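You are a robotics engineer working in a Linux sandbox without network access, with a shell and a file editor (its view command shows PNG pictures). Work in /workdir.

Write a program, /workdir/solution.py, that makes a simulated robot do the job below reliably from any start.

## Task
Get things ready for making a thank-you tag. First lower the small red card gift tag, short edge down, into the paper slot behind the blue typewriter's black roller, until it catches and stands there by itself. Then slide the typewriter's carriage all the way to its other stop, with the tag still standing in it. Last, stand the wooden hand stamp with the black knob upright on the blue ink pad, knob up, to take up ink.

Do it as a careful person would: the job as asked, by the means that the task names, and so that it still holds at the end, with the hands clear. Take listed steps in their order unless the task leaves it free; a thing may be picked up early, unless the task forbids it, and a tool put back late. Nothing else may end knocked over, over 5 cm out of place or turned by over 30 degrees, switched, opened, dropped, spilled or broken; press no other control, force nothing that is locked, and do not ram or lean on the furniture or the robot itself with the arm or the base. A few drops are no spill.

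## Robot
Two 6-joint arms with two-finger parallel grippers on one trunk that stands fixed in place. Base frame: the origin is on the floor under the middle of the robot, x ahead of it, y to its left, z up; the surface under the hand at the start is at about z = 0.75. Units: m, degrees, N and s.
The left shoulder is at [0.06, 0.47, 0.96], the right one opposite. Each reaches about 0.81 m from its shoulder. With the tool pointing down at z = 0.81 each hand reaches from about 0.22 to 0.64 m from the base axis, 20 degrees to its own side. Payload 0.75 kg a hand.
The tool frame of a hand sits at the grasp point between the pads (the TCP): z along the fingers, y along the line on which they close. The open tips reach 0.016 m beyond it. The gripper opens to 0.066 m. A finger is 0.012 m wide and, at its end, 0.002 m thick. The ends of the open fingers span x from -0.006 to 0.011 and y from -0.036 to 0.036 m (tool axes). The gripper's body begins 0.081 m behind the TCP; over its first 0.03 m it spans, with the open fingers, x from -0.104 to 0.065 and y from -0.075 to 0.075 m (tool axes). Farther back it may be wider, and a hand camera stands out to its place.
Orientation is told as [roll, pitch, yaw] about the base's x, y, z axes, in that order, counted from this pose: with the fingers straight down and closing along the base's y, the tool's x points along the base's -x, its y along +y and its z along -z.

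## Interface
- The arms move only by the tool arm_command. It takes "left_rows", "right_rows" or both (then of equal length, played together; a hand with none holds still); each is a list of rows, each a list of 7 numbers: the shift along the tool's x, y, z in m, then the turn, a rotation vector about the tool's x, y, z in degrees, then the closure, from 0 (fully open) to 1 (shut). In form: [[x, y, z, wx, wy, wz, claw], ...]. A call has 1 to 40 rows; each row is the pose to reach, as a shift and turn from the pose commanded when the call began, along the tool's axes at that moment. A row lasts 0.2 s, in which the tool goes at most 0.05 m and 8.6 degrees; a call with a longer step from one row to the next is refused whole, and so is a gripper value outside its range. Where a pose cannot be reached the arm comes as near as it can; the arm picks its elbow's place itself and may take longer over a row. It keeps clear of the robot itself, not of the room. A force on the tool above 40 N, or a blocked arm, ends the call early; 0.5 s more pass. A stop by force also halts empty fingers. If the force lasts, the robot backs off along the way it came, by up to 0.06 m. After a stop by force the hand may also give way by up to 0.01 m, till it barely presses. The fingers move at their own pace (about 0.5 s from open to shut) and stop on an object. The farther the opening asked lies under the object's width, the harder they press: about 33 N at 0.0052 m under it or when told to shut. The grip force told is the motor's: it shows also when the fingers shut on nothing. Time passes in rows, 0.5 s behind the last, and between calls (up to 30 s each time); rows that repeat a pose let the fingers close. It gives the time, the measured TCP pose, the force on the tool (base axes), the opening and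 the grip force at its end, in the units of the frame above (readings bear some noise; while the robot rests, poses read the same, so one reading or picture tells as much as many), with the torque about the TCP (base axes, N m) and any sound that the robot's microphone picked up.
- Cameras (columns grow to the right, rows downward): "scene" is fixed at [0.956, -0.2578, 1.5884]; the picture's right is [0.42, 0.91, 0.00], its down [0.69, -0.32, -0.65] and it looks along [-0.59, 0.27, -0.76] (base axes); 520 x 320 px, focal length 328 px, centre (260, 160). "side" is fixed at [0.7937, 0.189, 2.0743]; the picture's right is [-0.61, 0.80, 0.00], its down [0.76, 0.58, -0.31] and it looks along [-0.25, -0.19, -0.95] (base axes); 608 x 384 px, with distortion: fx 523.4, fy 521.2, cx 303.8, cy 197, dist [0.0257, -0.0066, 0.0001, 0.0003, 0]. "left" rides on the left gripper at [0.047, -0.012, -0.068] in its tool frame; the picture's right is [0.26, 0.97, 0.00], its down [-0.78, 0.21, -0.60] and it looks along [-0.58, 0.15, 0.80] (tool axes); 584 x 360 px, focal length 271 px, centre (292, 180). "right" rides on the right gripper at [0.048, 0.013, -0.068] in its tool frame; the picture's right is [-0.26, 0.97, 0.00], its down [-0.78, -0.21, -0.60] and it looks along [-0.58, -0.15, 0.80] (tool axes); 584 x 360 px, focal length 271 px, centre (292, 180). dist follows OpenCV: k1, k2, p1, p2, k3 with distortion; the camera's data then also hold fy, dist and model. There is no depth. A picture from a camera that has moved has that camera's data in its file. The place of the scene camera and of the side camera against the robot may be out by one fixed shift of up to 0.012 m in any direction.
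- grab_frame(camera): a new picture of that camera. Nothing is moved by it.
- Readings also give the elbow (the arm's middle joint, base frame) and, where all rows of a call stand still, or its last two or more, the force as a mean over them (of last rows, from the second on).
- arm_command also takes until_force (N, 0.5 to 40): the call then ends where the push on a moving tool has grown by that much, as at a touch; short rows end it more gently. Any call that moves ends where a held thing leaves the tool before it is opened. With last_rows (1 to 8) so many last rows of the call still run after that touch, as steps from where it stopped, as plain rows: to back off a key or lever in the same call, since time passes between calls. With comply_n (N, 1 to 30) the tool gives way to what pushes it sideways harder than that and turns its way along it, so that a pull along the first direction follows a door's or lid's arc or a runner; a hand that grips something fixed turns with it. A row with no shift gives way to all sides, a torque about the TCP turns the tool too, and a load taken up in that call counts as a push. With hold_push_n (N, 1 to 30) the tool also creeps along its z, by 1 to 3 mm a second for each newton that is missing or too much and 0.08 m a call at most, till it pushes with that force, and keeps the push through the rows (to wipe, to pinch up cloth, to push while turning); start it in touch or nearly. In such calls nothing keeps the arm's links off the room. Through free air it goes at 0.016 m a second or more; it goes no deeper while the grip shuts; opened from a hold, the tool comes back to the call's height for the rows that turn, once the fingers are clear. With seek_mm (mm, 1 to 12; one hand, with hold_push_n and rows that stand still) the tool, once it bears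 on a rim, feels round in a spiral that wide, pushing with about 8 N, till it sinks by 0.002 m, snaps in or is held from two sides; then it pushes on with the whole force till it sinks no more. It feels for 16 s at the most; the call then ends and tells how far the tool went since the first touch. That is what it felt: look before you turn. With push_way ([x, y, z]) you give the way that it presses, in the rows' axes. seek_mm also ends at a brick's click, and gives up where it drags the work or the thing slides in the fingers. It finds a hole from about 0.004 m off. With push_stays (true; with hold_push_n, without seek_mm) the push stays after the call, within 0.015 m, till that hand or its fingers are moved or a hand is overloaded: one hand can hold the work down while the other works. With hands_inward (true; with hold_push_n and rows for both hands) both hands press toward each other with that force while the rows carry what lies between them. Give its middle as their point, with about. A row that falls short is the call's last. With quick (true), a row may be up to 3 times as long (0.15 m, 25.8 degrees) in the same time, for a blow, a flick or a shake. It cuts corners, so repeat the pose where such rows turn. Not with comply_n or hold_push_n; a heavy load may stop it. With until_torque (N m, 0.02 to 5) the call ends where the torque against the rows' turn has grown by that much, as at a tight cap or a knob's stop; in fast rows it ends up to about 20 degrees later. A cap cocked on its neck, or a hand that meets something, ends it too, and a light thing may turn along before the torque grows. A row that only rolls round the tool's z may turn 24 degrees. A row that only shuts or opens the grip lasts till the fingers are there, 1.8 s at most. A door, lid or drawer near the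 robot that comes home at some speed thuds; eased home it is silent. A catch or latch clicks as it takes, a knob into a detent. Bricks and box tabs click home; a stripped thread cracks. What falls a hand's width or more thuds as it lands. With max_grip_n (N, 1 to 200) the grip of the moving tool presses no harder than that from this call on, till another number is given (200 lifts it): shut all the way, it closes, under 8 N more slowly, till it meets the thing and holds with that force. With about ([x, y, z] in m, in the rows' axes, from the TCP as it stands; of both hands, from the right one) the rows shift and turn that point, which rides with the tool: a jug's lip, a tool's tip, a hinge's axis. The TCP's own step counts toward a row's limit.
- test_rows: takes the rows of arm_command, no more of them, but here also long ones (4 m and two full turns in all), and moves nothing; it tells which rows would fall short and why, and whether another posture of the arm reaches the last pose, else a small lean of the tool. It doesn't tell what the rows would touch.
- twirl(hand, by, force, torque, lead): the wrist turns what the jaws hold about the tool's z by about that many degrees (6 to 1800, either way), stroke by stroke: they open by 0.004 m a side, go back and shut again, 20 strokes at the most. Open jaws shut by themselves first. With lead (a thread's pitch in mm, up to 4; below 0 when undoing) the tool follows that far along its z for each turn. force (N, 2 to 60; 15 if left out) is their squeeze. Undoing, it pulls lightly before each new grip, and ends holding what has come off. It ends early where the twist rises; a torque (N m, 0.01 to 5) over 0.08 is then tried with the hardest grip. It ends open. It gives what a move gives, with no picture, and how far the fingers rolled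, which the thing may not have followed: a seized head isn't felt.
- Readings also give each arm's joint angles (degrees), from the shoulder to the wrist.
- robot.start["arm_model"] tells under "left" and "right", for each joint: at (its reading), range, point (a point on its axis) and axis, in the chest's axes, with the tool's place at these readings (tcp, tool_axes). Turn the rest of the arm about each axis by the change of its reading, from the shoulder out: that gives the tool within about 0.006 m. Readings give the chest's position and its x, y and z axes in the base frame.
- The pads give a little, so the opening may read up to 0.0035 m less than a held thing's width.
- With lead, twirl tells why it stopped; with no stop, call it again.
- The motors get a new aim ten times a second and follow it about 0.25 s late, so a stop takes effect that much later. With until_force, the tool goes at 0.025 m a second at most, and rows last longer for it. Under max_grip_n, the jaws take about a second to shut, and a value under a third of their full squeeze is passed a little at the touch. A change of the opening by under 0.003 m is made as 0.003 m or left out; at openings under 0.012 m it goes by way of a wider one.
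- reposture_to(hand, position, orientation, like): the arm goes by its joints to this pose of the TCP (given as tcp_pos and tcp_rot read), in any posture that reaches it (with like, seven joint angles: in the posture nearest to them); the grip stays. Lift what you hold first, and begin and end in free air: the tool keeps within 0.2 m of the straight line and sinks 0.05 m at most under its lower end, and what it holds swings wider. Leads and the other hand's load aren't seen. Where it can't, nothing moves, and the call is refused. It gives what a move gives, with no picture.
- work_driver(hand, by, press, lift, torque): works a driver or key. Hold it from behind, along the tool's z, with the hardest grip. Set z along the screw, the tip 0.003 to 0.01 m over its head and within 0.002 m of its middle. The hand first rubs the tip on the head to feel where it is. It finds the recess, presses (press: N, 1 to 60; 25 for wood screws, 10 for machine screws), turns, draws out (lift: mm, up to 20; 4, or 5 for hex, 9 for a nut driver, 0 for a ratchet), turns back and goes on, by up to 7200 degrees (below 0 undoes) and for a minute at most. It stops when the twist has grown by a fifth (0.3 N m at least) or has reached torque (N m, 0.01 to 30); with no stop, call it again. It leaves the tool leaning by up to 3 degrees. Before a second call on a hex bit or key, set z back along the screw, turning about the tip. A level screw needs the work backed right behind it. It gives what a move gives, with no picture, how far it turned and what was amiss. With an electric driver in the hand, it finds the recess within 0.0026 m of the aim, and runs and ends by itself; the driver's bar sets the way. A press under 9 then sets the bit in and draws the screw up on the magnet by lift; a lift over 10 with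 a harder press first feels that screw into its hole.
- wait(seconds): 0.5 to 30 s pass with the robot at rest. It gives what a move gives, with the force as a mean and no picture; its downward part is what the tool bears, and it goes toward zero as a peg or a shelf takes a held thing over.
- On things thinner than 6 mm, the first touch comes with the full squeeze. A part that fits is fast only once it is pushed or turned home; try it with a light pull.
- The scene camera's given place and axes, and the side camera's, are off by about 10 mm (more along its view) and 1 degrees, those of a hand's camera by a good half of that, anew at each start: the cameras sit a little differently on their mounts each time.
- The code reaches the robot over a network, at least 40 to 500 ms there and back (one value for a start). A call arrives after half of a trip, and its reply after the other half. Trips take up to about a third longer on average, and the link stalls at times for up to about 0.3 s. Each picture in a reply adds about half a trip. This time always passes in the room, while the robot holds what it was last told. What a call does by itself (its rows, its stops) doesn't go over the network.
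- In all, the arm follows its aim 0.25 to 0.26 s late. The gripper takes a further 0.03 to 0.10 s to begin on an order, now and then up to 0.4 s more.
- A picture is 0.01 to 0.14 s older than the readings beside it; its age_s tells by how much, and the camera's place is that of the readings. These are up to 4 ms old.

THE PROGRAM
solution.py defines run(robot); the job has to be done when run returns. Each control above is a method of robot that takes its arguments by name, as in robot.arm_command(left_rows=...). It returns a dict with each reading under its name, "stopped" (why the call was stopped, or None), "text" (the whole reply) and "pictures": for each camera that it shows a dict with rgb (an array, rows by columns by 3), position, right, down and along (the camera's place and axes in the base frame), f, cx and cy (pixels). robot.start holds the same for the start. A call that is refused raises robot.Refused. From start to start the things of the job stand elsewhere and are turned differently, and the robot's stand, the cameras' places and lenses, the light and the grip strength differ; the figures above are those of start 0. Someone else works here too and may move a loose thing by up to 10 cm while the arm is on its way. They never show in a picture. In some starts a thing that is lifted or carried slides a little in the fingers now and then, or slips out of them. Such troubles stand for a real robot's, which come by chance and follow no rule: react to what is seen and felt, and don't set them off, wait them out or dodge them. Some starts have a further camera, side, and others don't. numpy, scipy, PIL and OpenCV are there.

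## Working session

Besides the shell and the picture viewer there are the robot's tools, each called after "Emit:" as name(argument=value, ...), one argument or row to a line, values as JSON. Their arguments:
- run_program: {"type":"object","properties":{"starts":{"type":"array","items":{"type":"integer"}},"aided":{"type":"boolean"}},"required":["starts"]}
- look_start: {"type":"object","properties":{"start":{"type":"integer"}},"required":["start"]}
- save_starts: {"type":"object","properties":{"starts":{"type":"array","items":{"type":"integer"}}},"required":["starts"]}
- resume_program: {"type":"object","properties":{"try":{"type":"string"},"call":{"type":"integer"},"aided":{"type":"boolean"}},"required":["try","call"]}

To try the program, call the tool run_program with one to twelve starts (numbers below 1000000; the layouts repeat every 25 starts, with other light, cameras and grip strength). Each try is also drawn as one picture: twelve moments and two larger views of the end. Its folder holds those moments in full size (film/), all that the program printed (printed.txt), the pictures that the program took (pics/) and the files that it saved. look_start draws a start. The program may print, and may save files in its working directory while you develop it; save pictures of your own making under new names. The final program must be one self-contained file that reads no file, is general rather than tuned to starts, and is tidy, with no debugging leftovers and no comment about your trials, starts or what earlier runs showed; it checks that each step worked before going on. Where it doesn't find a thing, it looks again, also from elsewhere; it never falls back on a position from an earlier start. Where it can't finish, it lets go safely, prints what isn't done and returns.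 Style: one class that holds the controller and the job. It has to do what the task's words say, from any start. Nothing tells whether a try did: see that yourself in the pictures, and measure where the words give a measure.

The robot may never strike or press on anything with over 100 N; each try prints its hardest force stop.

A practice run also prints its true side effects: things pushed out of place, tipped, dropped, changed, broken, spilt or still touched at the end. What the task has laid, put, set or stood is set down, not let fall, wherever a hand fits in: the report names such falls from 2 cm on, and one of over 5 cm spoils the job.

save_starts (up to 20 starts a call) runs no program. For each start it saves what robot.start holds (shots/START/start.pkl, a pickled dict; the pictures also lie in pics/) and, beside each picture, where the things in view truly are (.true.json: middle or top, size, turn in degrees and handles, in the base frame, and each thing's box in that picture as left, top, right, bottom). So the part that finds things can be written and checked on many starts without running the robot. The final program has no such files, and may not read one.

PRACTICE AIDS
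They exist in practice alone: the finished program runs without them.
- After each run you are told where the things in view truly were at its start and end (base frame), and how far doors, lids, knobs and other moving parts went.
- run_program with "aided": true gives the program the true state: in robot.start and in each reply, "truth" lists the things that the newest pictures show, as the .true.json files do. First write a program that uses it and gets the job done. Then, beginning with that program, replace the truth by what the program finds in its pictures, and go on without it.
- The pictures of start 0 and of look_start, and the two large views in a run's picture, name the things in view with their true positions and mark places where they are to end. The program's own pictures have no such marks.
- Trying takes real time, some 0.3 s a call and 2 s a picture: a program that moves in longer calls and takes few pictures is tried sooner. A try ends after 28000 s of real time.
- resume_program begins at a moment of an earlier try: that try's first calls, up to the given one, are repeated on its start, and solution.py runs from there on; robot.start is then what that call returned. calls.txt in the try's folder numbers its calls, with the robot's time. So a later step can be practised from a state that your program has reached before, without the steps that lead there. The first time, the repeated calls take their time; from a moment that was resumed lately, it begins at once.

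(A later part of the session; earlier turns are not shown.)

```bash
cd /workdir && wc -l src/*.py && cat build.sh && cat src/p0_head.py && cat src/p1_vis.py
```

```text
   118 src/ctl.py
    47 src/p0_head.py
   205 src/p1_vis.py
   164 src/p2_models.py
   316 src/p3_core.py
   373 src/p4_job.py
  1105 src/sol.py
  2328 total
#!/bin/bash
cd /workdir; cat src/p0_head.py src/p1_vis.py src/p2_models.py src/p3_core.py src/p4_job.py > src/sol.py
"""Stands a gift tag in a typewriter, slides the carriage across and stands a stamp on its ink pad.

The things are found by fitting their shapes to the cameras' pictures. The same fits tell how far the hands
truly lie from their readings, so each grasp and each setting down is aimed by what a hand's camera just saw.
"""
from copy import copy
from functools import lru_cache
from types import SimpleNamespace

import cv2
import numpy as np
from scipy.ndimage import map_coordinates
from scipy.spatial import ConvexHull
from scipy.spatial.transform import Rotation

TABLE, DARK, BLUE, WHITE, RED, NAVY, WOOD, OTHER = range(8)
EDGE_NOISE = 0.8  # pixels

HANDS = ("left", "right")
TOOL_DOWN = np.diag([-1.0, 1.0, -1.0])
FULL_OPENING = 0.066
JOINTS = [0, 1, 3, 4, 5, 6]  # the readings that belong to real joints
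JOINT_PLAY = ((-0.2, 0.1, -0.25, -0.3, -0.3, -0.15), (0.2, 2.1, 1.0, 0.1, 0.3, 0.2))  # degrees: rising, falling
PLAY_RANGE = np.array([0.2, 1.0, 0.8, 0.6, 0.5, 0.3])
JOINT_GIVE = np.array([1.3, 0.22, 0.25, 1.0, 1.5, 5.5])  # degrees for each N m
JOINT_ROOM = np.array([(10, 10, 38, 12, 6, 12), (-10, -10, -12, -12, -6, -12)])  # degrees kept from the limits

TABLE_TOP = 0.75
POT_HEIGHT = 0.0687
SLOT_FLOOR, SLOT_LIP = 0.083, 0.123
SAFE_HEIGHT = 1.0  # the tool clears everything on the table here
TRAVEL = 0.09
ROLLER_END = (-0.022, -0.155, 0.104)
TAG_HALF = 0.05
KNOB_HEIGHT = 0.055
KNOB_OPENING = 0.05
PAD_HEIGHT = 0.015
TAG_SLIDES, STAMP_SLIDES = (6, 0.6, 6, 1.2, 1.2, 10), (6, 1.5, 6, 6, 12, 12)  # mm and degrees, in the fingers
LOOKOUTS = {"left": [(0.35, 0.25), (0.55, 0.25), (0.35, 0.42), (0.55, 0.42), (0.25, 0.15), (0.62, 0.12)],
            "right": [(0.52, -0.33), (0.42, -0.12), (0.4, -0.4), (0.6, -0.2), (0.55, -0.48)]}

# For each thing: its patches as (colour, height, radius), where they lie along its x, and after how many
# degrees it looks the same again.
CLUES = {"typewriter": ([(BLUE, 0.07, 0.1)], -0.11, 360),
         "tag": ([(RED, 0.0, 0.03)], 0.0, 360),
         "stamp": ([(WOOD, 0.015, 0.025), (DARK, 0.055, 0.014)], 0.0, 180),
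         "pad": ([(NAVY, 0.015, 0.04)], 0.0, 180)}


# ---------------------------------------------------------------- geometry

def unit(v):
    v = np.asarray(v, float)
    return v / np.linalg.norm(v, axis=-1, keepdims=True)


def pose(position=(0, 0, 0), turn=(0, 0, 0)):
    """A 4 x 4 pose from a position and a rotation vector (radians) or matrix."""
    turn = np.asarray(turn, float)
    result = np.eye(4)
    result[:3, :3] = turn if turn.ndim == 2 else cv2.Rodrigues(turn)[0]
    result[:3, 3] = position
    return result


def inverse(frame):
    return pose(-frame[:3, :3].T @ frame[:3, 3], frame[:3, :3].T)


def apply(frame, points):
    return np.asarray(points, float) @ frame[:3, :3].T + frame[:3, 3]


def box(x, y, z, bevel=0.0):
    """The corners of a box over three ranges, with its edges bevelled."""
    low, high = np.sort([x, y, z], axis=1).T
    signs = np.array([[a, b, c] for a in (-1, 1) for b in (-1, 1) for c in (-1, 1)])
    inner = (low + high) / 2 + signs * ((high - low) / 2 - bevel)
    return np.vstack([inner + signs * bevel * axis for axis in np.eye(3)]) if bevel else inner


def turned(axis, centre, profile, sides=16):
    """Points of a round body about a frame axis, from (place along it, radius) pairs."""
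    angles = np.arange(sides) * 2 * np.pi / sides
    return np.vstack([np.insert(np.c_[np.cos(angles), np.sin(angles)] * radius + centre, axis, along, axis=1)
                      for along, radius in profile])


def shape(parts):
    """A model made of convex parts, each given as (points, colour)."""
    edges, normals, planes, starts, edge_part = [], [], [], [], []
    for number, (corners, _) in enumerate(parts):
        hull = ConvexHull(corners)
        for face, (triangle, beside) in enumerate(zip(hull.simplices, hull.neighbors)):
            for k, other in enumerate(beside):
                pair = hull.equations[[face, other], :3]
                if other > face and pair[0] @ pair[1] < 0.9999:
                    a, b = corners[np.delete(triangle, k)]
                    cuts = np.linspace(a, b, int(np.linalg.norm(b - a) / 0.015) + 2)
                    for piece in zip(cuts, cuts[1:]):
                        edges.append(piece)
                        normals.append(pair)
                        edge_part.append(number)
        starts.append(sum(map(len, planes)))
        planes.append(np.unique(hull.equations.round(6), axis=0))
    ends = np.reshape(edges, (-1, 3))
    marks = ends[np.unique((ends / 0.006).round(), axis=0, return_index=True)[1]]
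    return SimpleNamespace(marks=marks, edges=np.array(edges), normals=np.array(normals),
                           edge_part=np.array(edge_part), planes=np.vstack(planes), starts=np.array(starts),
                           bounds=np.array([[corners.min(axis=0), corners.max(axis=0)] for corners, _ in parts]),
                           colours=np.array([colour for _, colour in parts]))


def cast(model, origin, rays):
    """How far along each ray the model is hit, and the colour there."""
    slope = (rays @ model.planes[:, :3].T).astype(np.float32)
    slope[slope == 0] = 1e-12
    reach = -(model.planes[:, :3] @ origin + model.planes[:, 3]).astype(np.float32) / slope
    enter = np.maximum.reduceat(np.where(slope < 0, reach, -np.inf), model.starts, axis=1)
    leave = np.minimum.reduceat(np.where(slope > 0, reach, np.inf), model.starts, axis=1)
    depth = np.where((enter < leave) & (leave > 0), enter, np.inf)
    return depth.min(axis=1), model.colours[depth.argmin(axis=1)]


def clearance(model, frame, other, other_frame):
    """About how far two models are apart."""
    def nearest(solid, points):
        beyond = np.maximum.reduceat(points @ solid.planes[:, :3].T + solid.planes[:, 3], solid.starts, axis=1)
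        boxed = np.clip(points[:, None], solid.bounds[:, 0], solid.bounds[:, 1])
        return np.maximum(beyond, np.linalg.norm(points[:, None] - boxed, axis=2)).min()
    relative = inverse(frame) @ other_frame
    return min(nearest(model, apply(relative, other.marks)), nearest(other, apply(inverse(relative), model.marks)))


# ---------------------------------------------------------------- pictures

def ramp(value, low, high):
    return np.clip((value - low) / (high - low), 0, 1)


def colour_maps(rgb):
    """For each colour of the models, how well each pixel fits it (0 to 1)."""
    r, g, b = cv2.GaussianBlur(rgb.astype(np.float32), (0, 0), 0.7).transpose(2, 0, 1)
    top = np.maximum(np.maximum(r, g), b)
    scale = top + 25
    light = np.clip(np.percentile(top, 85), 130, 255)
    maps = np.zeros((8,) + top.shape, np.float32)
    maps[RED] = ramp((r - g - 0.9 * np.abs(g - b)) / scale, 0.10, 0.22) * ramp(top, 50, 90)
    maps[NAVY] = ramp((b - g - 1.2 * np.abs(g - r)) / scale, 0.04, 0.16)
    maps[BLUE] = ramp((np.minimum(g, b + 10) - r) / scale, 0.05, 0.15) * (1 - maps[NAVY])
    warm = ramp((r - b) / scale, 0.08, 0.2) * ramp(top / light, 0.25, 0.4) * (1 - maps[RED])
    redness = np.log((r + 5) / (g + 5)) - 0.4 * np.log((g + 5) / (b + 5))
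    plain = (warm > 0.8) & (r < 250)
    maps[WOOD] = warm * ramp(redness - (np.median(redness[plain]) if plain.any() else 0), 0.015, 0.14)
    maps[WHITE] = ramp(np.minimum(np.minimum(r, g), b) / light, 0.6, 0.8) * (1 - maps[BLUE]) * (1 - warm)
    maps[TABLE] = np.maximum(warm - maps[WOOD], ramp(np.minimum(r, g), 235, 250) * ramp(g - b, 2, 10))
    maps[DARK] = (1 - ramp(top / light, 0.3, 0.55)) * (1 - maps[[BLUE, NAVY, RED, WOOD, TABLE]].max(axis=0))
    return maps


def make_view(picture):
    """A picture without lens distortion, with its colour maps and its camera's stated pose."""
    rgb, f, centre = np.asarray(picture["rgb"]), picture["f"], (picture["cx"] - 0.5, picture["cy"] - 0.5)
    if picture.get("dist") is not None:
        lens = np.array([[f, 0, centre[0]], [0, picture.get("fy", f), centre[1]], [0, 0, 1]])
        plain = np.array([[f, 0, centre[0]], [0, f, centre[1]], [0, 0, 1]])
        rgb = cv2.undistort(rgb, lens, np.asarray(picture["dist"], float), None, plain)
    axes = Rotation.from_matrix(np.column_stack([picture[k] for k in ("right", "down", "along")])).as_matrix()
    return SimpleNamespace(rgb=rgb.astype(np.float32), maps=colour_maps(rgb), f=f, centre=np.array(centre),
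                           size=np.array(rgb.shape[1::-1]), stated=pose(picture["position"], axes))


def project(view, points):
    """Pixels of points given in the camera's frame."""
    return points[..., :2] / np.maximum(points[..., 2:], 1e-3) * view.f + view.centre


def rays_at(view, pixels):
    return np.c_[(pixels - view.centre) / view.f, np.ones(len(pixels))]


def in_picture(view, pixels, margin=2):
    return ((pixels > margin) & (pixels < view.size - 1 - margin)).all(axis=-1)


def see(view, scene, pixels):
    """Depth and colour at these pixels of a scene: a list of (model, pose in the camera's frame)."""
    rays = rays_at(view, pixels)
    depth, colour = np.full(len(rays), np.inf), np.full(len(rays), TABLE)
    for model, frame in scene:
        hit, tint = cast(model, inverse(frame)[:3, 3], rays @ frame[:3, :3])
        colour = np.where(hit < depth, tint, colour)
        depth = np.minimum(hit, depth)
    return depth, colour


def outline(view, model, frame, scene, count):
    """Up to so many points on those borders of a model that show as a change of colour."""
    eye = inverse(frame)[:3, 3]
    ends = model.edges
    facing = np.einsum("efk,ek->ef", model.normals, eye - ends[:, 0]) > 0
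    seen = apply(frame, ends)
    pixels = project(view, seen)
    chosen = np.flatnonzero((facing[:, 0] != facing[:, 1]) & (seen[..., 2] > 0.01).all(axis=1)
                            & in_picture(view, pixels).any(axis=1))
    length = np.linalg.norm(pixels[chosen, 0] - pixels[chosen, 1], axis=1)
    total = np.cumsum(length)
    spacing = max(1.5, length.sum() / (2 * count))
    marks = np.arange(spacing / 2, length.sum(), spacing)
    index = np.searchsorted(total, marks)
    edge, share = chosen[index], ((total[index] - marks) / length[index])[:, None]
    points = ends[edge, 0] * share + ends[edge, 1] * (1 - share)
    seen = apply(frame, points)
    pixels = project(view, seen)
    along = project(view, apply(frame, points + 1e-4 * unit(ends[edge, 1] - ends[edge, 0]))) - pixels
    out = unit(along[:, ::-1] * [1, -1] + 1e-12)
    outward = project(view, apply(frame, points + 1e-4 * model.normals[edge].sum(axis=1))) - pixels
    out *= np.where((out * outward).sum(axis=1) < 0, -1, 1)[:, None]
    keep = np.flatnonzero(in_picture(view, pixels, 4) & (seen[:, 2] > 0.02))
    inside = model.colours[model.edge_part[edge]]
    probes = pixels[keep] + np.array([-0.3, -2, 0.8, 2.5])[:, None, None] * out[keep]
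    depth, colour = (a.reshape(4, -1) for a in see(view, scene, probes.reshape(-1, 2)))
    good = ((colour[:2] == inside[keep]).all(axis=0) & (colour[2] == colour[3]) & (colour[2] != inside[keep])
            & (colour != OTHER).all(axis=0) & (depth[2] > seen[keep, 2] - 0.004))
    keep = keep[good]
    return SimpleNamespace(points=points[keep], pixels=pixels[keep], out=out[keep], inside=inside[keep],
                           outside=colour[2][good])


def contrast(view, line, pixels):
    """How much more the pixels (any number for each outline point) look like its inside than its outside."""
    x, y = np.moveaxis(np.clip(np.rint(pixels), 0, view.size - 1).astype(int), -1, 0)
    return view.maps[line.inside, y, x] - view.maps[line.outside, y, x]


def find_edges(view, line, reach):
    """For each outline point: how far outward the picture's border lies (pixels), and how clear it is."""
    steps = np.arange(-reach - 3, reach + 4)
    pixels = line.pixels + steps[:, None, None] * line.out
    profile = contrast(view, line, pixels)
    count = 2 * reach + 1
    drop = sum(profile[3 - k:3 - k + count] - profile[3 + k:3 + k + count] for k in (1, 2, 3)) / 6
    drop *= in_picture(view, pixels[3:-3])
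    best = (drop - 0.15 * np.abs(steps[3:-3, None]) / reach).argmax(axis=0)
    clear = drop[best, np.arange(len(best))]
    near = np.arange(-2.5, 2.6, 0.5)
    pixels = line.pixels + (best - reach + near[:, None])[..., None] * line.out
    tint = np.stack([map_coordinates(view.rgb[..., c], [pixels[..., 1], pixels[..., 0]], order=1, mode="nearest")
                     for c in range(3)], axis=-1)
    slope = np.maximum((np.diff(tint, axis=0) * (tint[-1] - tint[0])).sum(axis=-1), 0) ** 2 + 1e-6
    return best - reach + (slope * (near[:-1, None] + 0.25)).sum(axis=0) / slope.sum(axis=0), clear
```

```bash
cd /workdir && cat src/p2_models.py && cat src/p3_core.py
```

```text
def best_shift(view, line, pixels, radius):
    """The shift of an outline's pixels at which it fits the picture best, and how well it fits there."""
    step = max(1.0, radius / 14)
    steps = np.arange(-radius, radius + step / 2, step)
    shifts = np.stack(np.meshgrid(steps, steps), axis=-1).reshape(-1, 1, 2)
    probe = (1 + 0.8 * step) * line.out
    moved = pixels + shifts
    fits = (contrast(view, line, moved - probe) - contrast(view, line, moved + probe)) * in_picture(view, moved)
    scores = fits.mean(axis=1) / 2 - 0.03 * np.linalg.norm(shifts[:, 0], axis=1) / radius
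    return shifts[scores.argmax(), 0], scores.max()


def patches(view, eye, clues, count=3):
    """Places over the table where patches of colour show; a clue is (colour, height, radius)."""
    x, y = np.meshgrid(np.arange(0.1, 0.9, 0.004), np.arange(-0.75, 0.75, 0.004))
    strength = np.ones(x.shape)
    for colour, height, radius in clues:
        points = apply(inverse(eye), np.stack([x, y, np.full(x.shape, TABLE_TOP + height)], axis=-1))
        plan = cv2.remap(view.maps[colour], project(view, points).astype(np.float32), None, cv2.INTER_LINEAR)
        near, wide = (cv2.GaussianBlur(plan, (0, 0), size * radius / 0.004) for size in (0.6, 1.5))
        strength *= np.maximum(near - wide, 0) ** (1 / len(clues))
    peaks = (strength == cv2.dilate(strength, np.ones((15, 15)))) & (strength > 0.04)
    return np.c_[x[peaks], y[peaks]][np.argsort(-strength[peaks])[:count]]


# ---------------------------------------------------------------- the things' shapes (mm)

def model_of(parts):
    return shape([(np.asarray(points, float) / 1000, colour) for points, colour in parts])


def typewriter_model():
    """Origin on the table under the slot's middle; the keys lie toward -x."""
    parts = [(box((-256.3, 13.3), (-147.8, 147.8), (0, 18), 2), BLUE),
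             (np.vstack([box((-153.9, -41.6), (-144.6, 144.6), (5, 69.8), 3),
                         box((-122.9, -41.6), (-144.6, 144.6), (5, 86.8), 3)]), BLUE),
             (box((-43.6, 12), (-129.3, 129.3), (5, 70.3)), DARK),
             ([[-52, 14, 93], [-52, -14, 93], [-100, 45, 93], [-100, -45, 93], [-112, 0, 93], [-80, 0, 90]], OTHER),
             (box((-253, -234), (-72, 72), (18, 38)), OTHER)]
    for side in (1, -1):
        cheek = (side * 133.5, side * 148)
        parts.append((np.vstack([box((-254.6, -153.9), cheek, (5, 30.8), 2),
                                 box((-158.9, -153.9), cheek, (5, 64.8), 2)]), BLUE))
    for row, keys in enumerate((10, 10, 9, 7)):
        for key in range(keys):
            centre, top = (-158 - 21 * row, 112.3 - 11.2 * row - 22.5 * key), 71 - 9 * row
            parts.append((turned(2, centre, [(top - 0.5, 7.6), (top, 7.6)], 12), WHITE))
    return model_of(parts)


def carriage_model():
    """In the typewriter's frame: rail, roller, paper slot, return lever, end plates and roller knobs."""
    parts = [(box((-37.5, 11.7), (-144.6, 144.6), (76.6, 82.2)), DARK),
             (turned(1, (-22, 99.9), [(-124.8, 13), (-122.3, 15.2), (122.3, 15.2), (124.8, 13)], 24), DARK),
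             ([[x, y, z] for y in (-100, 100) for x, z in ((-8.9, 107.3), (5.6, 123.6), (5, 83), (-5, 83))], DARK),
             ([[x, y, z] for y in (126, 134) for x, z in ((-108, 120), (-108, 128), (-15, 120), (-15, 112))], OTHER),
             (box((-140, -107), (127, 133), (112, 134)), OTHER)]
    knob = ((141, 10.8), (143, 12.8), (160, 12.8), (162, 10.8))
    for side in (1, -1):
        parts.append((box((-36.6, 10.9), (side * 131.6, side * 139.5), (82.2, 114.8), 1), BLUE))
        parts.append((turned(1, (-22, 99.9), [(side * y, radius) for y, radius in knob]), DARK))
    return model_of(parts)


def tag_model():
    """Origin in the middle; the end with the cut corners lies toward +x."""
    return model_of([([[x, side * y, z] for side in (1, -1) for z in (-0.6, 0.6)
                       for x, y in ((-50, 25), (35, 25), (50, 12))], RED)])


def stamp_model():
    return model_of([(box((-28, 28), (-13, 13), (0, 3.5)), OTHER),
                     (box((-30, 30), (-14.8, 14.8), (3.5, 18), 1.5), WOOD),
                     (turned(2, (0, 0), [(18, 6.8), (40.5, 5.5)], 20), DARK),
                     (turned(2, (0, 0), [(40.5, 5.5), (55, 13.9), (68, 9.1)], 20), DARK)])


def pad_model():
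    return model_of([(box((-50, 50), (-37.5, 37.5), (0, 13.5), 3), DARK),
                     (box((-44.8, 44.8), (-32.2, 32.2), (13, 15)), NAVY)])


@lru_cache
def gripper_model(width, colour=OTHER):
    """In the tool's frame: both fingers with their roots, and the body."""
    finger = np.array([[side * x, y, z] for side in (1, -1)
                       for x, y, z in ((5.3, 0.5, 16), (5.3, 1.7, 16), (21.4, 4.6, -40), (18, 23, -40))])
    root = np.vstack([turned(1, (15, -52.4), [(4.4, 11.1), (24.3, 11.1)], 12), box((-30, 20), (6, 24.3), (-80, -45)),
                      [[-21.4, 5.6, -40], [-18, 23, -40]]])
    parts = [((points + [0, 500 * width, 0]) * [1, side, 1], tint)
             for side in (1, -1) for points, tint in ((finger, colour), (root, OTHER))]
    return model_of(parts + [(box((-104, 65), (-75, 75), (-111, -81)), OTHER),
                             (box((20, 75), (-38, 38), (-100, -78)), OTHER),
                             (box((-45, 60), (-45, 45), (-220, -111)), OTHER)])


# ---------------------------------------------------------------- arms

def turn_of(frame):
    return Rotation.from_matrix(frame[:3, :3]).as_rotvec()


def upright(x, y, height, yaw):
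    return pose([x, y, TABLE_TOP + height], [0, 0, yaw])


def heading(azimuth, tilt):
    """The direction that leans from straight down by tilt toward azimuth (degrees)."""
    azimuth, tilt = np.radians([azimuth, tilt])
    return np.array([np.cos(azimuth) * np.sin(tilt), np.sin(azimuth) * np.sin(tilt), -np.cos(tilt)])


def aiming(position, along, closing):
    """A tool pose from the direction of its fingers and the line on which they close."""
    z = unit(along)
    x = unit(np.cross(closing, z))
    return pose(position, np.column_stack([x, np.cross(z, x), z]))


def between(a, b, share):
    return pose(share * (b[:3, 3] - a[:3, 3])) @ a @ pose(turn=share * turn_of(inverse(a) @ b))


def gap(a, b):
    """Distance (m) and angle (degrees) between two poses."""
    return np.linalg.norm(a[:3, 3] - b[:3, 3]), np.degrees(np.linalg.norm(turn_of(inverse(a) @ b)))


def frame_from(position, axes):
    return pose(position, Rotation.from_matrix(np.transpose(axes)).as_matrix())


def make_arm(model, chest):
    return SimpleNamespace(at=np.array(model["at"])[JOINTS], limits=np.array(model["range"])[JOINTS].T,
                           points=apply(chest, model["point"])[JOINTS],
                           axes=unit(np.array(model["axis"])[JOINTS]) @ chest[:3, :3].T,
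                           tool=chest @ frame_from(model["tcp"], model["tool_axes"]),
                           play=np.array(JOINT_PLAY), claw=0.0)


def forward(arm, angles):
    """The tool's pose at these joint angles, and a point on each joint's axis with its direction."""
    frame, points, axes = np.eye(4), [], []
    for point, axis, angle in zip(arm.points, arm.axes, np.radians(angles - arm.at)):
        points.append(apply(frame, point))
        axes.append(frame[:3, :3] @ axis)
        turn = cv2.Rodrigues(axis * angle)[0]
        frame = frame @ pose(point - turn @ point, turn)
    return frame @ arm.tool, np.array(points), np.array(axes)


def solve(arm, goal, angles):
    """Joint angles near the given ones that come closest to a tool pose, and whether they reach it."""
    for _ in range(40):
        tool, points, axes = forward(arm, angles)
        miss = np.r_[goal[:3, 3] - tool[:3, 3], 0.2 * turn_of(goal @ inverse(tool))]
        if np.linalg.norm(miss) < 2e-5:
            break
        slopes = np.vstack([np.cross(axes, tool[:3, 3] - points).T, 0.2 * axes.T])
        step = np.degrees(np.linalg.solve(slopes.T @ slopes + 1e-5 * np.eye(6), slopes.T @ miss))
        angles = np.clip(angles + step * min(1, 25 / np.abs(step).max()), *arm.limits)
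    return angles, np.linalg.norm(miss) < 1e-3


class Trouble(Exception):
    """A step of the job cannot be finished."""


class TagJob:
    """Moves the arms, keeps track of where everything is, and does the job."""

    def __init__(self, robot):
        self.robot = robot
        start = robot.start
        chest = frame_from(start["chest position"], start["chest axes"])
        self.arms = {hand: make_arm(start["arm_model"][hand], chest) for hand in HANDS}
        self.fixed_cameras = [camera for camera in start["pictures"] if camera not in HANDS]
        models = {"typewriter": typewriter_model(), "carriage": carriage_model(), "tag": tag_model(),
                  "stamp": stamp_model(), "pad": pad_model()}
        names = [*HANDS, *(camera + " eye" for camera in start["pictures"]), *models]
        self.bodies = {name: SimpleNamespace(model=models.get(name), parent=None, anchor=None,
                                             slot=slice(6 * k, 6 * k + 6)) for k, name in enumerate(names)}
        self.error = np.zeros(6 * len(names))
        self.spread = np.zeros((len(self.error),) * 2)
        self.dice = np.random.default_rng(0)
        self.note(start)
        for hand, arm in self.arms.items():
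            arm.aim, arm.seen_at = arm.angles, arm.angles
            self.place(hand, arm.read, (5, 5, 5, 4, 4, 4))
        for camera, picture in start["pictures"].items():
            stated = make_view(picture).stated
            if camera in HANDS:
                self.place(camera + " eye", inverse(self.arms[camera].read) @ stated, (5, 4, 6, 0.6, 0.6, 0.6), camera)
            else:
                self.place(camera + " eye", stated, (12, 12, 12, 1, 1, 1))

    # ------------------------------------------------------------ moving

    def note(self, reply):
        """Takes in the readings of a reply."""
        self.reply = reply
        for hand, arm in self.arms.items():
            turn = Rotation.from_euler("xyz", reply[hand + "_tcp_rot"], degrees=True).as_matrix() @ TOOL_DOWN
            arm.read = self.bodies[hand].anchor = pose(reply[hand + "_tcp_pos"], turn)
            arm.angles = solve(arm, arm.read, np.array(reply[hand + "_joint angles"])[JOINTS])[0]
            arm.width, arm.force = reply[hand + "_width"], np.array(reply[hand + "_wrist_force"])

    def as_read(self, hand, goal):
        """What the readings say when the hand truly is at this pose."""
        error = self.error[self.bodies[hand].slot]
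        return pose(-error[:3]) @ goal @ pose(turn=-error[3:])

    def posture(self, hand, goal, near=None):
        """Joint angles for a pose with room to spare at every joint, close to the given ones; None if there are none."""
        arm = self.arms[hand]
        near = arm.angles if near is None else near
        goal, found = self.as_read(hand, goal), []
        angles, reached = solve(arm, goal, np.r_[np.clip(near[:3], (-40, 0, 60), (60, 40, 130)), near[3:]])
        if not reached:
            angles, reached = solve(arm, goal, np.array([15.0, 20, 100, 0, 60, 0]))
        if not reached:
            return None
        for flip in (0, 1):
            option = angles * [1, 1, 1, 1, 1 - 2 * flip, 1] + [0, 0, 0, 180 * flip, 0, 180 * flip]
            option[[3, 5]] = (option[[3, 5]] + 180) % 360 - 180
            if (np.abs(option - np.clip(option, *(arm.limits + JOINT_ROOM))) < 1e-6).all():
                found.append(option)
        return min(found, key=lambda option: np.abs(option - near).sum() + abs(option[3]), default=None)

    def swing(self, hand, goal, angles=None):
        """Goes to a pose in free air by the joints, in shorter hops where the arm refuses a long one."""
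        arm = self.arms[hand]
        angles = self.posture(hand, goal) if angles is None else angles
        if angles is None:
            raise Trouble(f"the {hand} hand cannot reach {goal[:3, 3].round(2)}")
        hops = [angles]
        while hops:
            tool = forward(arm, hops[-1])[0]
            turn = Rotation.from_matrix(tool[:3, :3] @ TOOL_DOWN).as_euler("xyz", degrees=True)
            try:
                self.note(self.robot.reposture_to(hand=hand, position=tool[:3, 3].tolist(), orientation=turn.tolist(),
                                                  like=np.insert(hops[-1], 2, 0).tolist()))
            except self.robot.Refused as refusal:
                if np.abs(hops[-1] - arm.angles).max() < 12:
                    raise Trouble(f"the {hand} arm refused to move: {refusal}")
                hops.append(0.55 * arm.angles + 0.45 * hops[-1])
                continue
            arm.aim = hops.pop()
            if self.reply["stopped"]:
                arm.aim = arm.angles
                raise Trouble(f"the {hand} hand was stopped: {self.reply['stopped']}")

    def send(self, hand, aims, **options):
        """Commands these joint angles one after the other, as rows; tells whether they all ran."""
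        arm = self.arms[hand]
        steps = []
        for last, aim in zip([arm.aim, *aims], aims):
            far, turn = gap(forward(arm, last)[0], forward(arm, aim)[0])
            steps.extend(np.linspace(last, aim, int(max(far / 0.04, turn / 7)) + 2)[1:])
        for first in range(0, len(steps), 40):
            origin = inverse(forward(arm, arm.aim)[0])
            frames = [origin @ forward(arm, aim)[0] for aim in steps[first:first + 40]]
            rows = [np.r_[frame[:3, 3], np.degrees(turn_of(frame)), arm.claw].tolist() for frame in frames]
            self.note(self.robot.arm_command(**{hand + "_rows": rows}, **options))
            if self.reply["stopped"] or "out of reach" in self.reply["text"]:
                arm.aim = arm.angles
                return False
            arm.aim = steps[first + len(rows) - 1]
        return True

    def glide(self, hand, goal, pace=0.03, free=True):
        """Goes straight to a pose, leading each joint by the play that its friction causes; like send."""
        arm = self.arms[hand]
        goal = self.as_read(hand, goal)
        far, turn = gap(arm.read, goal)
        angles = turned_at = arm.angles
        lag, way, aims = arm.angles - arm.aim, np.zeros(6), []
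        for share in np.linspace(0, 1, int(max(far, turn / 220) / pace) + 2)[1:]:
            angles, reached = solve(arm, between(arm.read, goal, share), angles)
            if not reached:
                raise Trouble(f"the {hand} hand cannot reach {goal[:3, 3].round(2)}")
            moves = np.abs(angles - turned_at) > 0.08
            way = np.where(moves, np.sign(angles - turned_at), way)
            turned_at = np.where(moves, angles, turned_at)
            lag = np.where(moves, np.where(way > 0, *arm.play), lag)
            aims.append(angles - lag)
        done = self.send(hand, aims)
        if done and free:
            learned = arm.play + 0.6 * np.array([way > 0, way < 0]) * (arm.angles - arm.aim - arm.play)
            arm.play = JOINT_PLAY + np.clip(learned - JOINT_PLAY, -PLAY_RANGE, PLAY_RANGE)
        return done

    def move(self, hand, goal, within=0.01, pace=0.03):
        """Goes straight to a pose in free air and corrects until it is within that distance."""
        for _ in range(5):
            if not self.glide(hand, goal, pace):
                raise Trouble(f"the {hand} hand was stopped: {self.reply['stopped']}")
            far, turn = gap(self.where(hand), goal)
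            if far + 0.001 * turn < within:
                return

    def haul(self, hand, goal, force):
        """Draws what the hand holds to a pose, leading each joint by its play and by what the force (N) takes."""
        arm = self.arms[hand]
        angles = solve(arm, self.as_read(hand, goal), arm.angles)[0]
        tool, points, axes = forward(arm, angles)
        way = solve(arm, pose(0.005 * unit(force)) @ tool, angles)[0] - angles
        aim = angles - np.where(way > 0, *arm.play) + JOINT_GIVE * (np.cross(axes, tool[:3, 3] - points) @ force)
        rows = int(gap(forward(arm, arm.aim)[0], forward(arm, aim)[0])[0] / 0.008) + 2
        self.send(hand, list(np.linspace(arm.aim, aim, rows + 1)[1:]))

    def relax(self, hand):
        """Takes the strain out of an arm that holds on to something."""
        arm = self.arms[hand]
        self.send(hand, list(np.linspace(arm.aim, arm.angles - arm.play.mean(axis=0), 4)[1:]))

    def grip(self, hand, width, **options):
        arm = self.arms[hand]
        arm.claw = float(np.clip(1 - width / FULL_OPENING, 0, 1))
        self.send(hand, [arm.aim] * 4, **options)

    # ------------------------------------------------------------ knowing where things are
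    # Each body has a pose in its parent's frame, and one Kalman filter holds the errors of all these poses.

    def where(self, name, error=None):
        """The pose of a body in the base frame."""
        error = self.error if error is None else error
        body = self.bodies[name]
        own = pose(error[body.slot][:3]) @ body.anchor @ pose(turn=error[body.slot][3:])
        return self.where(body.parent, error) @ own if body.parent else own

    def place(self, name, anchor, doubt, parent=None):
        """Sets a body's pose anew; doubt is in mm along the parent's axes and degrees about its own."""
        body = self.bodies[name]
        body.anchor, body.parent = anchor, parent
        self.error[body.slot] = self.spread[body.slot] = self.spread[:, body.slot] = 0
        self.loosen(name, doubt)

    def loosen(self, name, doubt):
        slot = self.bodies[name].slot
        self.spread[slot, slot] += np.diag(np.r_[np.divide(doubt[:3], 1000), np.radians(doubt[3:])] ** 2)

    def known(self, name):
        return self.bodies[name].anchor is not None

    def beliefs(self):
        return self.error.copy(), self.spread.copy(), {name: copy(body) for name, body in self.bodies.items()}

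    def believe(self, beliefs):
        self.error, self.spread = beliefs[0].copy(), beliefs[1].copy()
        self.bodies = {name: copy(body) for name, body in beliefs[2].items()}

    def picture(self, camera):
        """A new view; the hands' errors have drifted with their postures since the last one."""
        for hand, arm in self.arms.items():
            drift = np.sqrt(min(np.linalg.norm(arm.angles - arm.seen_at) / 100, 1) + 0.003)
            self.loosen(hand, drift * np.array([3, 3, 3, 1.2, 1.2, 1.2]))
            self.bodies[hand].model, arm.seen_at = gripper_model(max(arm.width, 0)), arm.angles
        view = make_view(self.robot.grab_frame(camera=camera)["pictures"][camera])
        view.eye = camera + " eye"
        return view

    def seen_from(self, view, name, error=None):
        return inverse(self.where(view.eye, error)) @ self.where(name, error)

    def outline_of(self, view, name, points=400):
        """The outline that a body should show, with about so many points at most."""
        scene = [(body.model, self.seen_from(view, other)) for other, body in self.bodies.items()
                 if body.model is not None and self.known(other)]
        return outline(view, self.bodies[name].model, self.seen_from(view, name), scene, points)

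    def slopes(self, view, name, points):
        """Pixels of a body's points, and how they change with each error."""
        pixels = project(view, apply(self.seen_from(view, name), points))
        slopes = np.zeros(pixels.shape + self.error.shape)
        for link in (name, view.eye):
            while link:
                for k in np.arange(len(self.error))[self.bodies[link].slot]:
                    nudged = self.error + 1e-5 * (np.arange(len(self.error)) == k)
                    slopes[..., k] = (project(view, apply(self.seen_from(view, name, nudged), points)) - pixels) / 1e-5
                link = self.bodies[link].parent
        return pixels, slopes

    def correct(self, view, name, points, targets, normals, softness, prior):
        """Moves the errors so that points come to their targets along the normals; gives the spread that is left."""
        for _ in range(2):
            pixels, slopes = self.slopes(view, name, points)
            slopes = np.einsum("nak,na->nk", slopes, normals)
            miss = ((targets - pixels) * normals).sum(axis=1)
            weights = min(1, 60 / len(miss)) / (1 + (miss / softness) ** 2) / EDGE_NOISE ** 2
            spread = np.linalg.solve(np.eye(len(prior)) + self.spread @ (slopes.T * weights) @ slopes, self.spread)
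            self.error = prior + spread @ (slopes.T * weights) @ (miss + slopes @ (self.error - prior))
        return (spread + spread.T) / 2

    def align(self, view, name):
        """Shifts and turns a body's outline onto the picture, as far as it is in doubt."""
        line = self.outline_of(view, name, 150)
        if len(line.points) < 8:
            return
        slopes = self.slopes(view, name, line.points)[1].mean(axis=0)
        radius = np.clip(3 * np.sqrt(np.linalg.eigvalsh(slopes @ self.spread @ slopes.T)[-1]), 4, 60)
        centre, options = line.pixels.mean(axis=0), []
        for roll in np.radians([0, -3, 3, -6, 6] if radius > 12 else [0]):
            pixels = (line.pixels - centre) @ cv2.Rodrigues(np.array([0, 0, roll]))[0][:2, :2] + centre
            shift, score = best_shift(view, line, pixels, radius)
            options.append((score, pixels + shift))
        targets = max(options, key=lambda option: option[0])[1]
        self.correct(view, name, line.points, targets, line.out, 100, self.error)

    def settle(self, view, name, prior):
        """Draws a body's outline onto the nearest borders. Gives the share of it that shows, and the new spread."""
        share, spread = 0, self.spread
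        for reach in (9, 6, 4, 3, 3):
            line = self.outline_of(view, name)
            offsets, clear = find_edges(view, line, reach)
            good = clear > 0.3
            if good.sum() < 10:
                return 0, spread
            share = np.mean(good & (np.abs(offsets) < 1.5))
            targets = line.pixels + offsets[:, None] * line.out
            spread = self.correct(view, name, line.points[good], targets[good], line.out[good], reach / 4, prior)
        return share, spread

    def fit(self, view, name, needed=0.65, tries=8):
        """Fits a body to a view. Gives the share of its outline that shows, or 0 and no change if that is too little."""
        prior = self.error
        best = (0, prior, self.spread)
        for attempt in range(tries):
            self.error = self.dice.multivariate_normal(prior, 2 * self.spread, check_valid="ignore") if attempt else prior
            self.align(view, name)
            share, spread = self.settle(view, name, prior)
            if share > max(best[0], needed):
                best = (share, self.error, spread)
            if best[0] > 0.88 - 0.02 * attempt:
                break
        share, self.error, self.spread = best
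        return share

    def refit(self, view, name, doubt):
        """Fits a body that has hardly shifted or, failing that, has shifted by about the doubt given; like fit."""
        before = self.beliefs()
        best, after = 0, before
        for scale in (0.15, 1):
            self.believe(before)
            self.loosen(name, scale * np.array(doubt))
            share = self.fit(view, name, max(0.65, best + 0.05), 4)
            if share:
                best, after = share, self.beliefs()
            if best > 0.88:
                break
        self.believe(after)
        return best

    def find(self, view, name, height=0.0, needed=0.7):
        """Searches a view for a thing that stands level at this height. Gives its share like fit."""
        clues, middle, period = CLUES[name]
        before, eye, guesses = self.beliefs(), self.where(view.eye), []
        model = self.bodies[name].model
        scene = [(self.bodies[hand].model, self.seen_from(view, hand)) for hand in HANDS]
        for x, y in patches(view, eye, [(colour, height + z, radius) for colour, z, radius in clues]):
            for yaw in np.radians(np.arange(0, period, 15)):
                frame = upright(x, y, height, yaw) @ pose([-middle, 0, 0])
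                seen = inverse(eye) @ frame
                line = outline(view, model, seen, scene + [(model, seen)], 120)
                if len(line.points) >= 12:
                    radius = np.clip(0.7 * clues[0][2] * view.f / seen[2, 3], 4, 50)
                    shift, score = best_shift(view, line, line.pixels, radius)
                    ends = rays_at(view, line.pixels.mean(axis=0) + [[0, 0], shift]) @ eye[:3, :3].T
                    slide = np.diff(ends * (TABLE_TOP + height + clues[0][1] - eye[2, 3]) / ends[:, 2:], axis=0)[0]
                    guesses.append((score, pose(slide) @ frame))
        best, after = 0, before
        for _, frame in sorted(guesses, key=lambda guess: -guess[0])[:4]:
            self.believe(before)
            self.place(name, frame, (10, 10, 2, 0.3, 0.3, 8))
            share = self.fit(view, name, needed, 2)
            if share > best:
                best, after = share, self.beliefs()
        self.believe(after)
        return best
```

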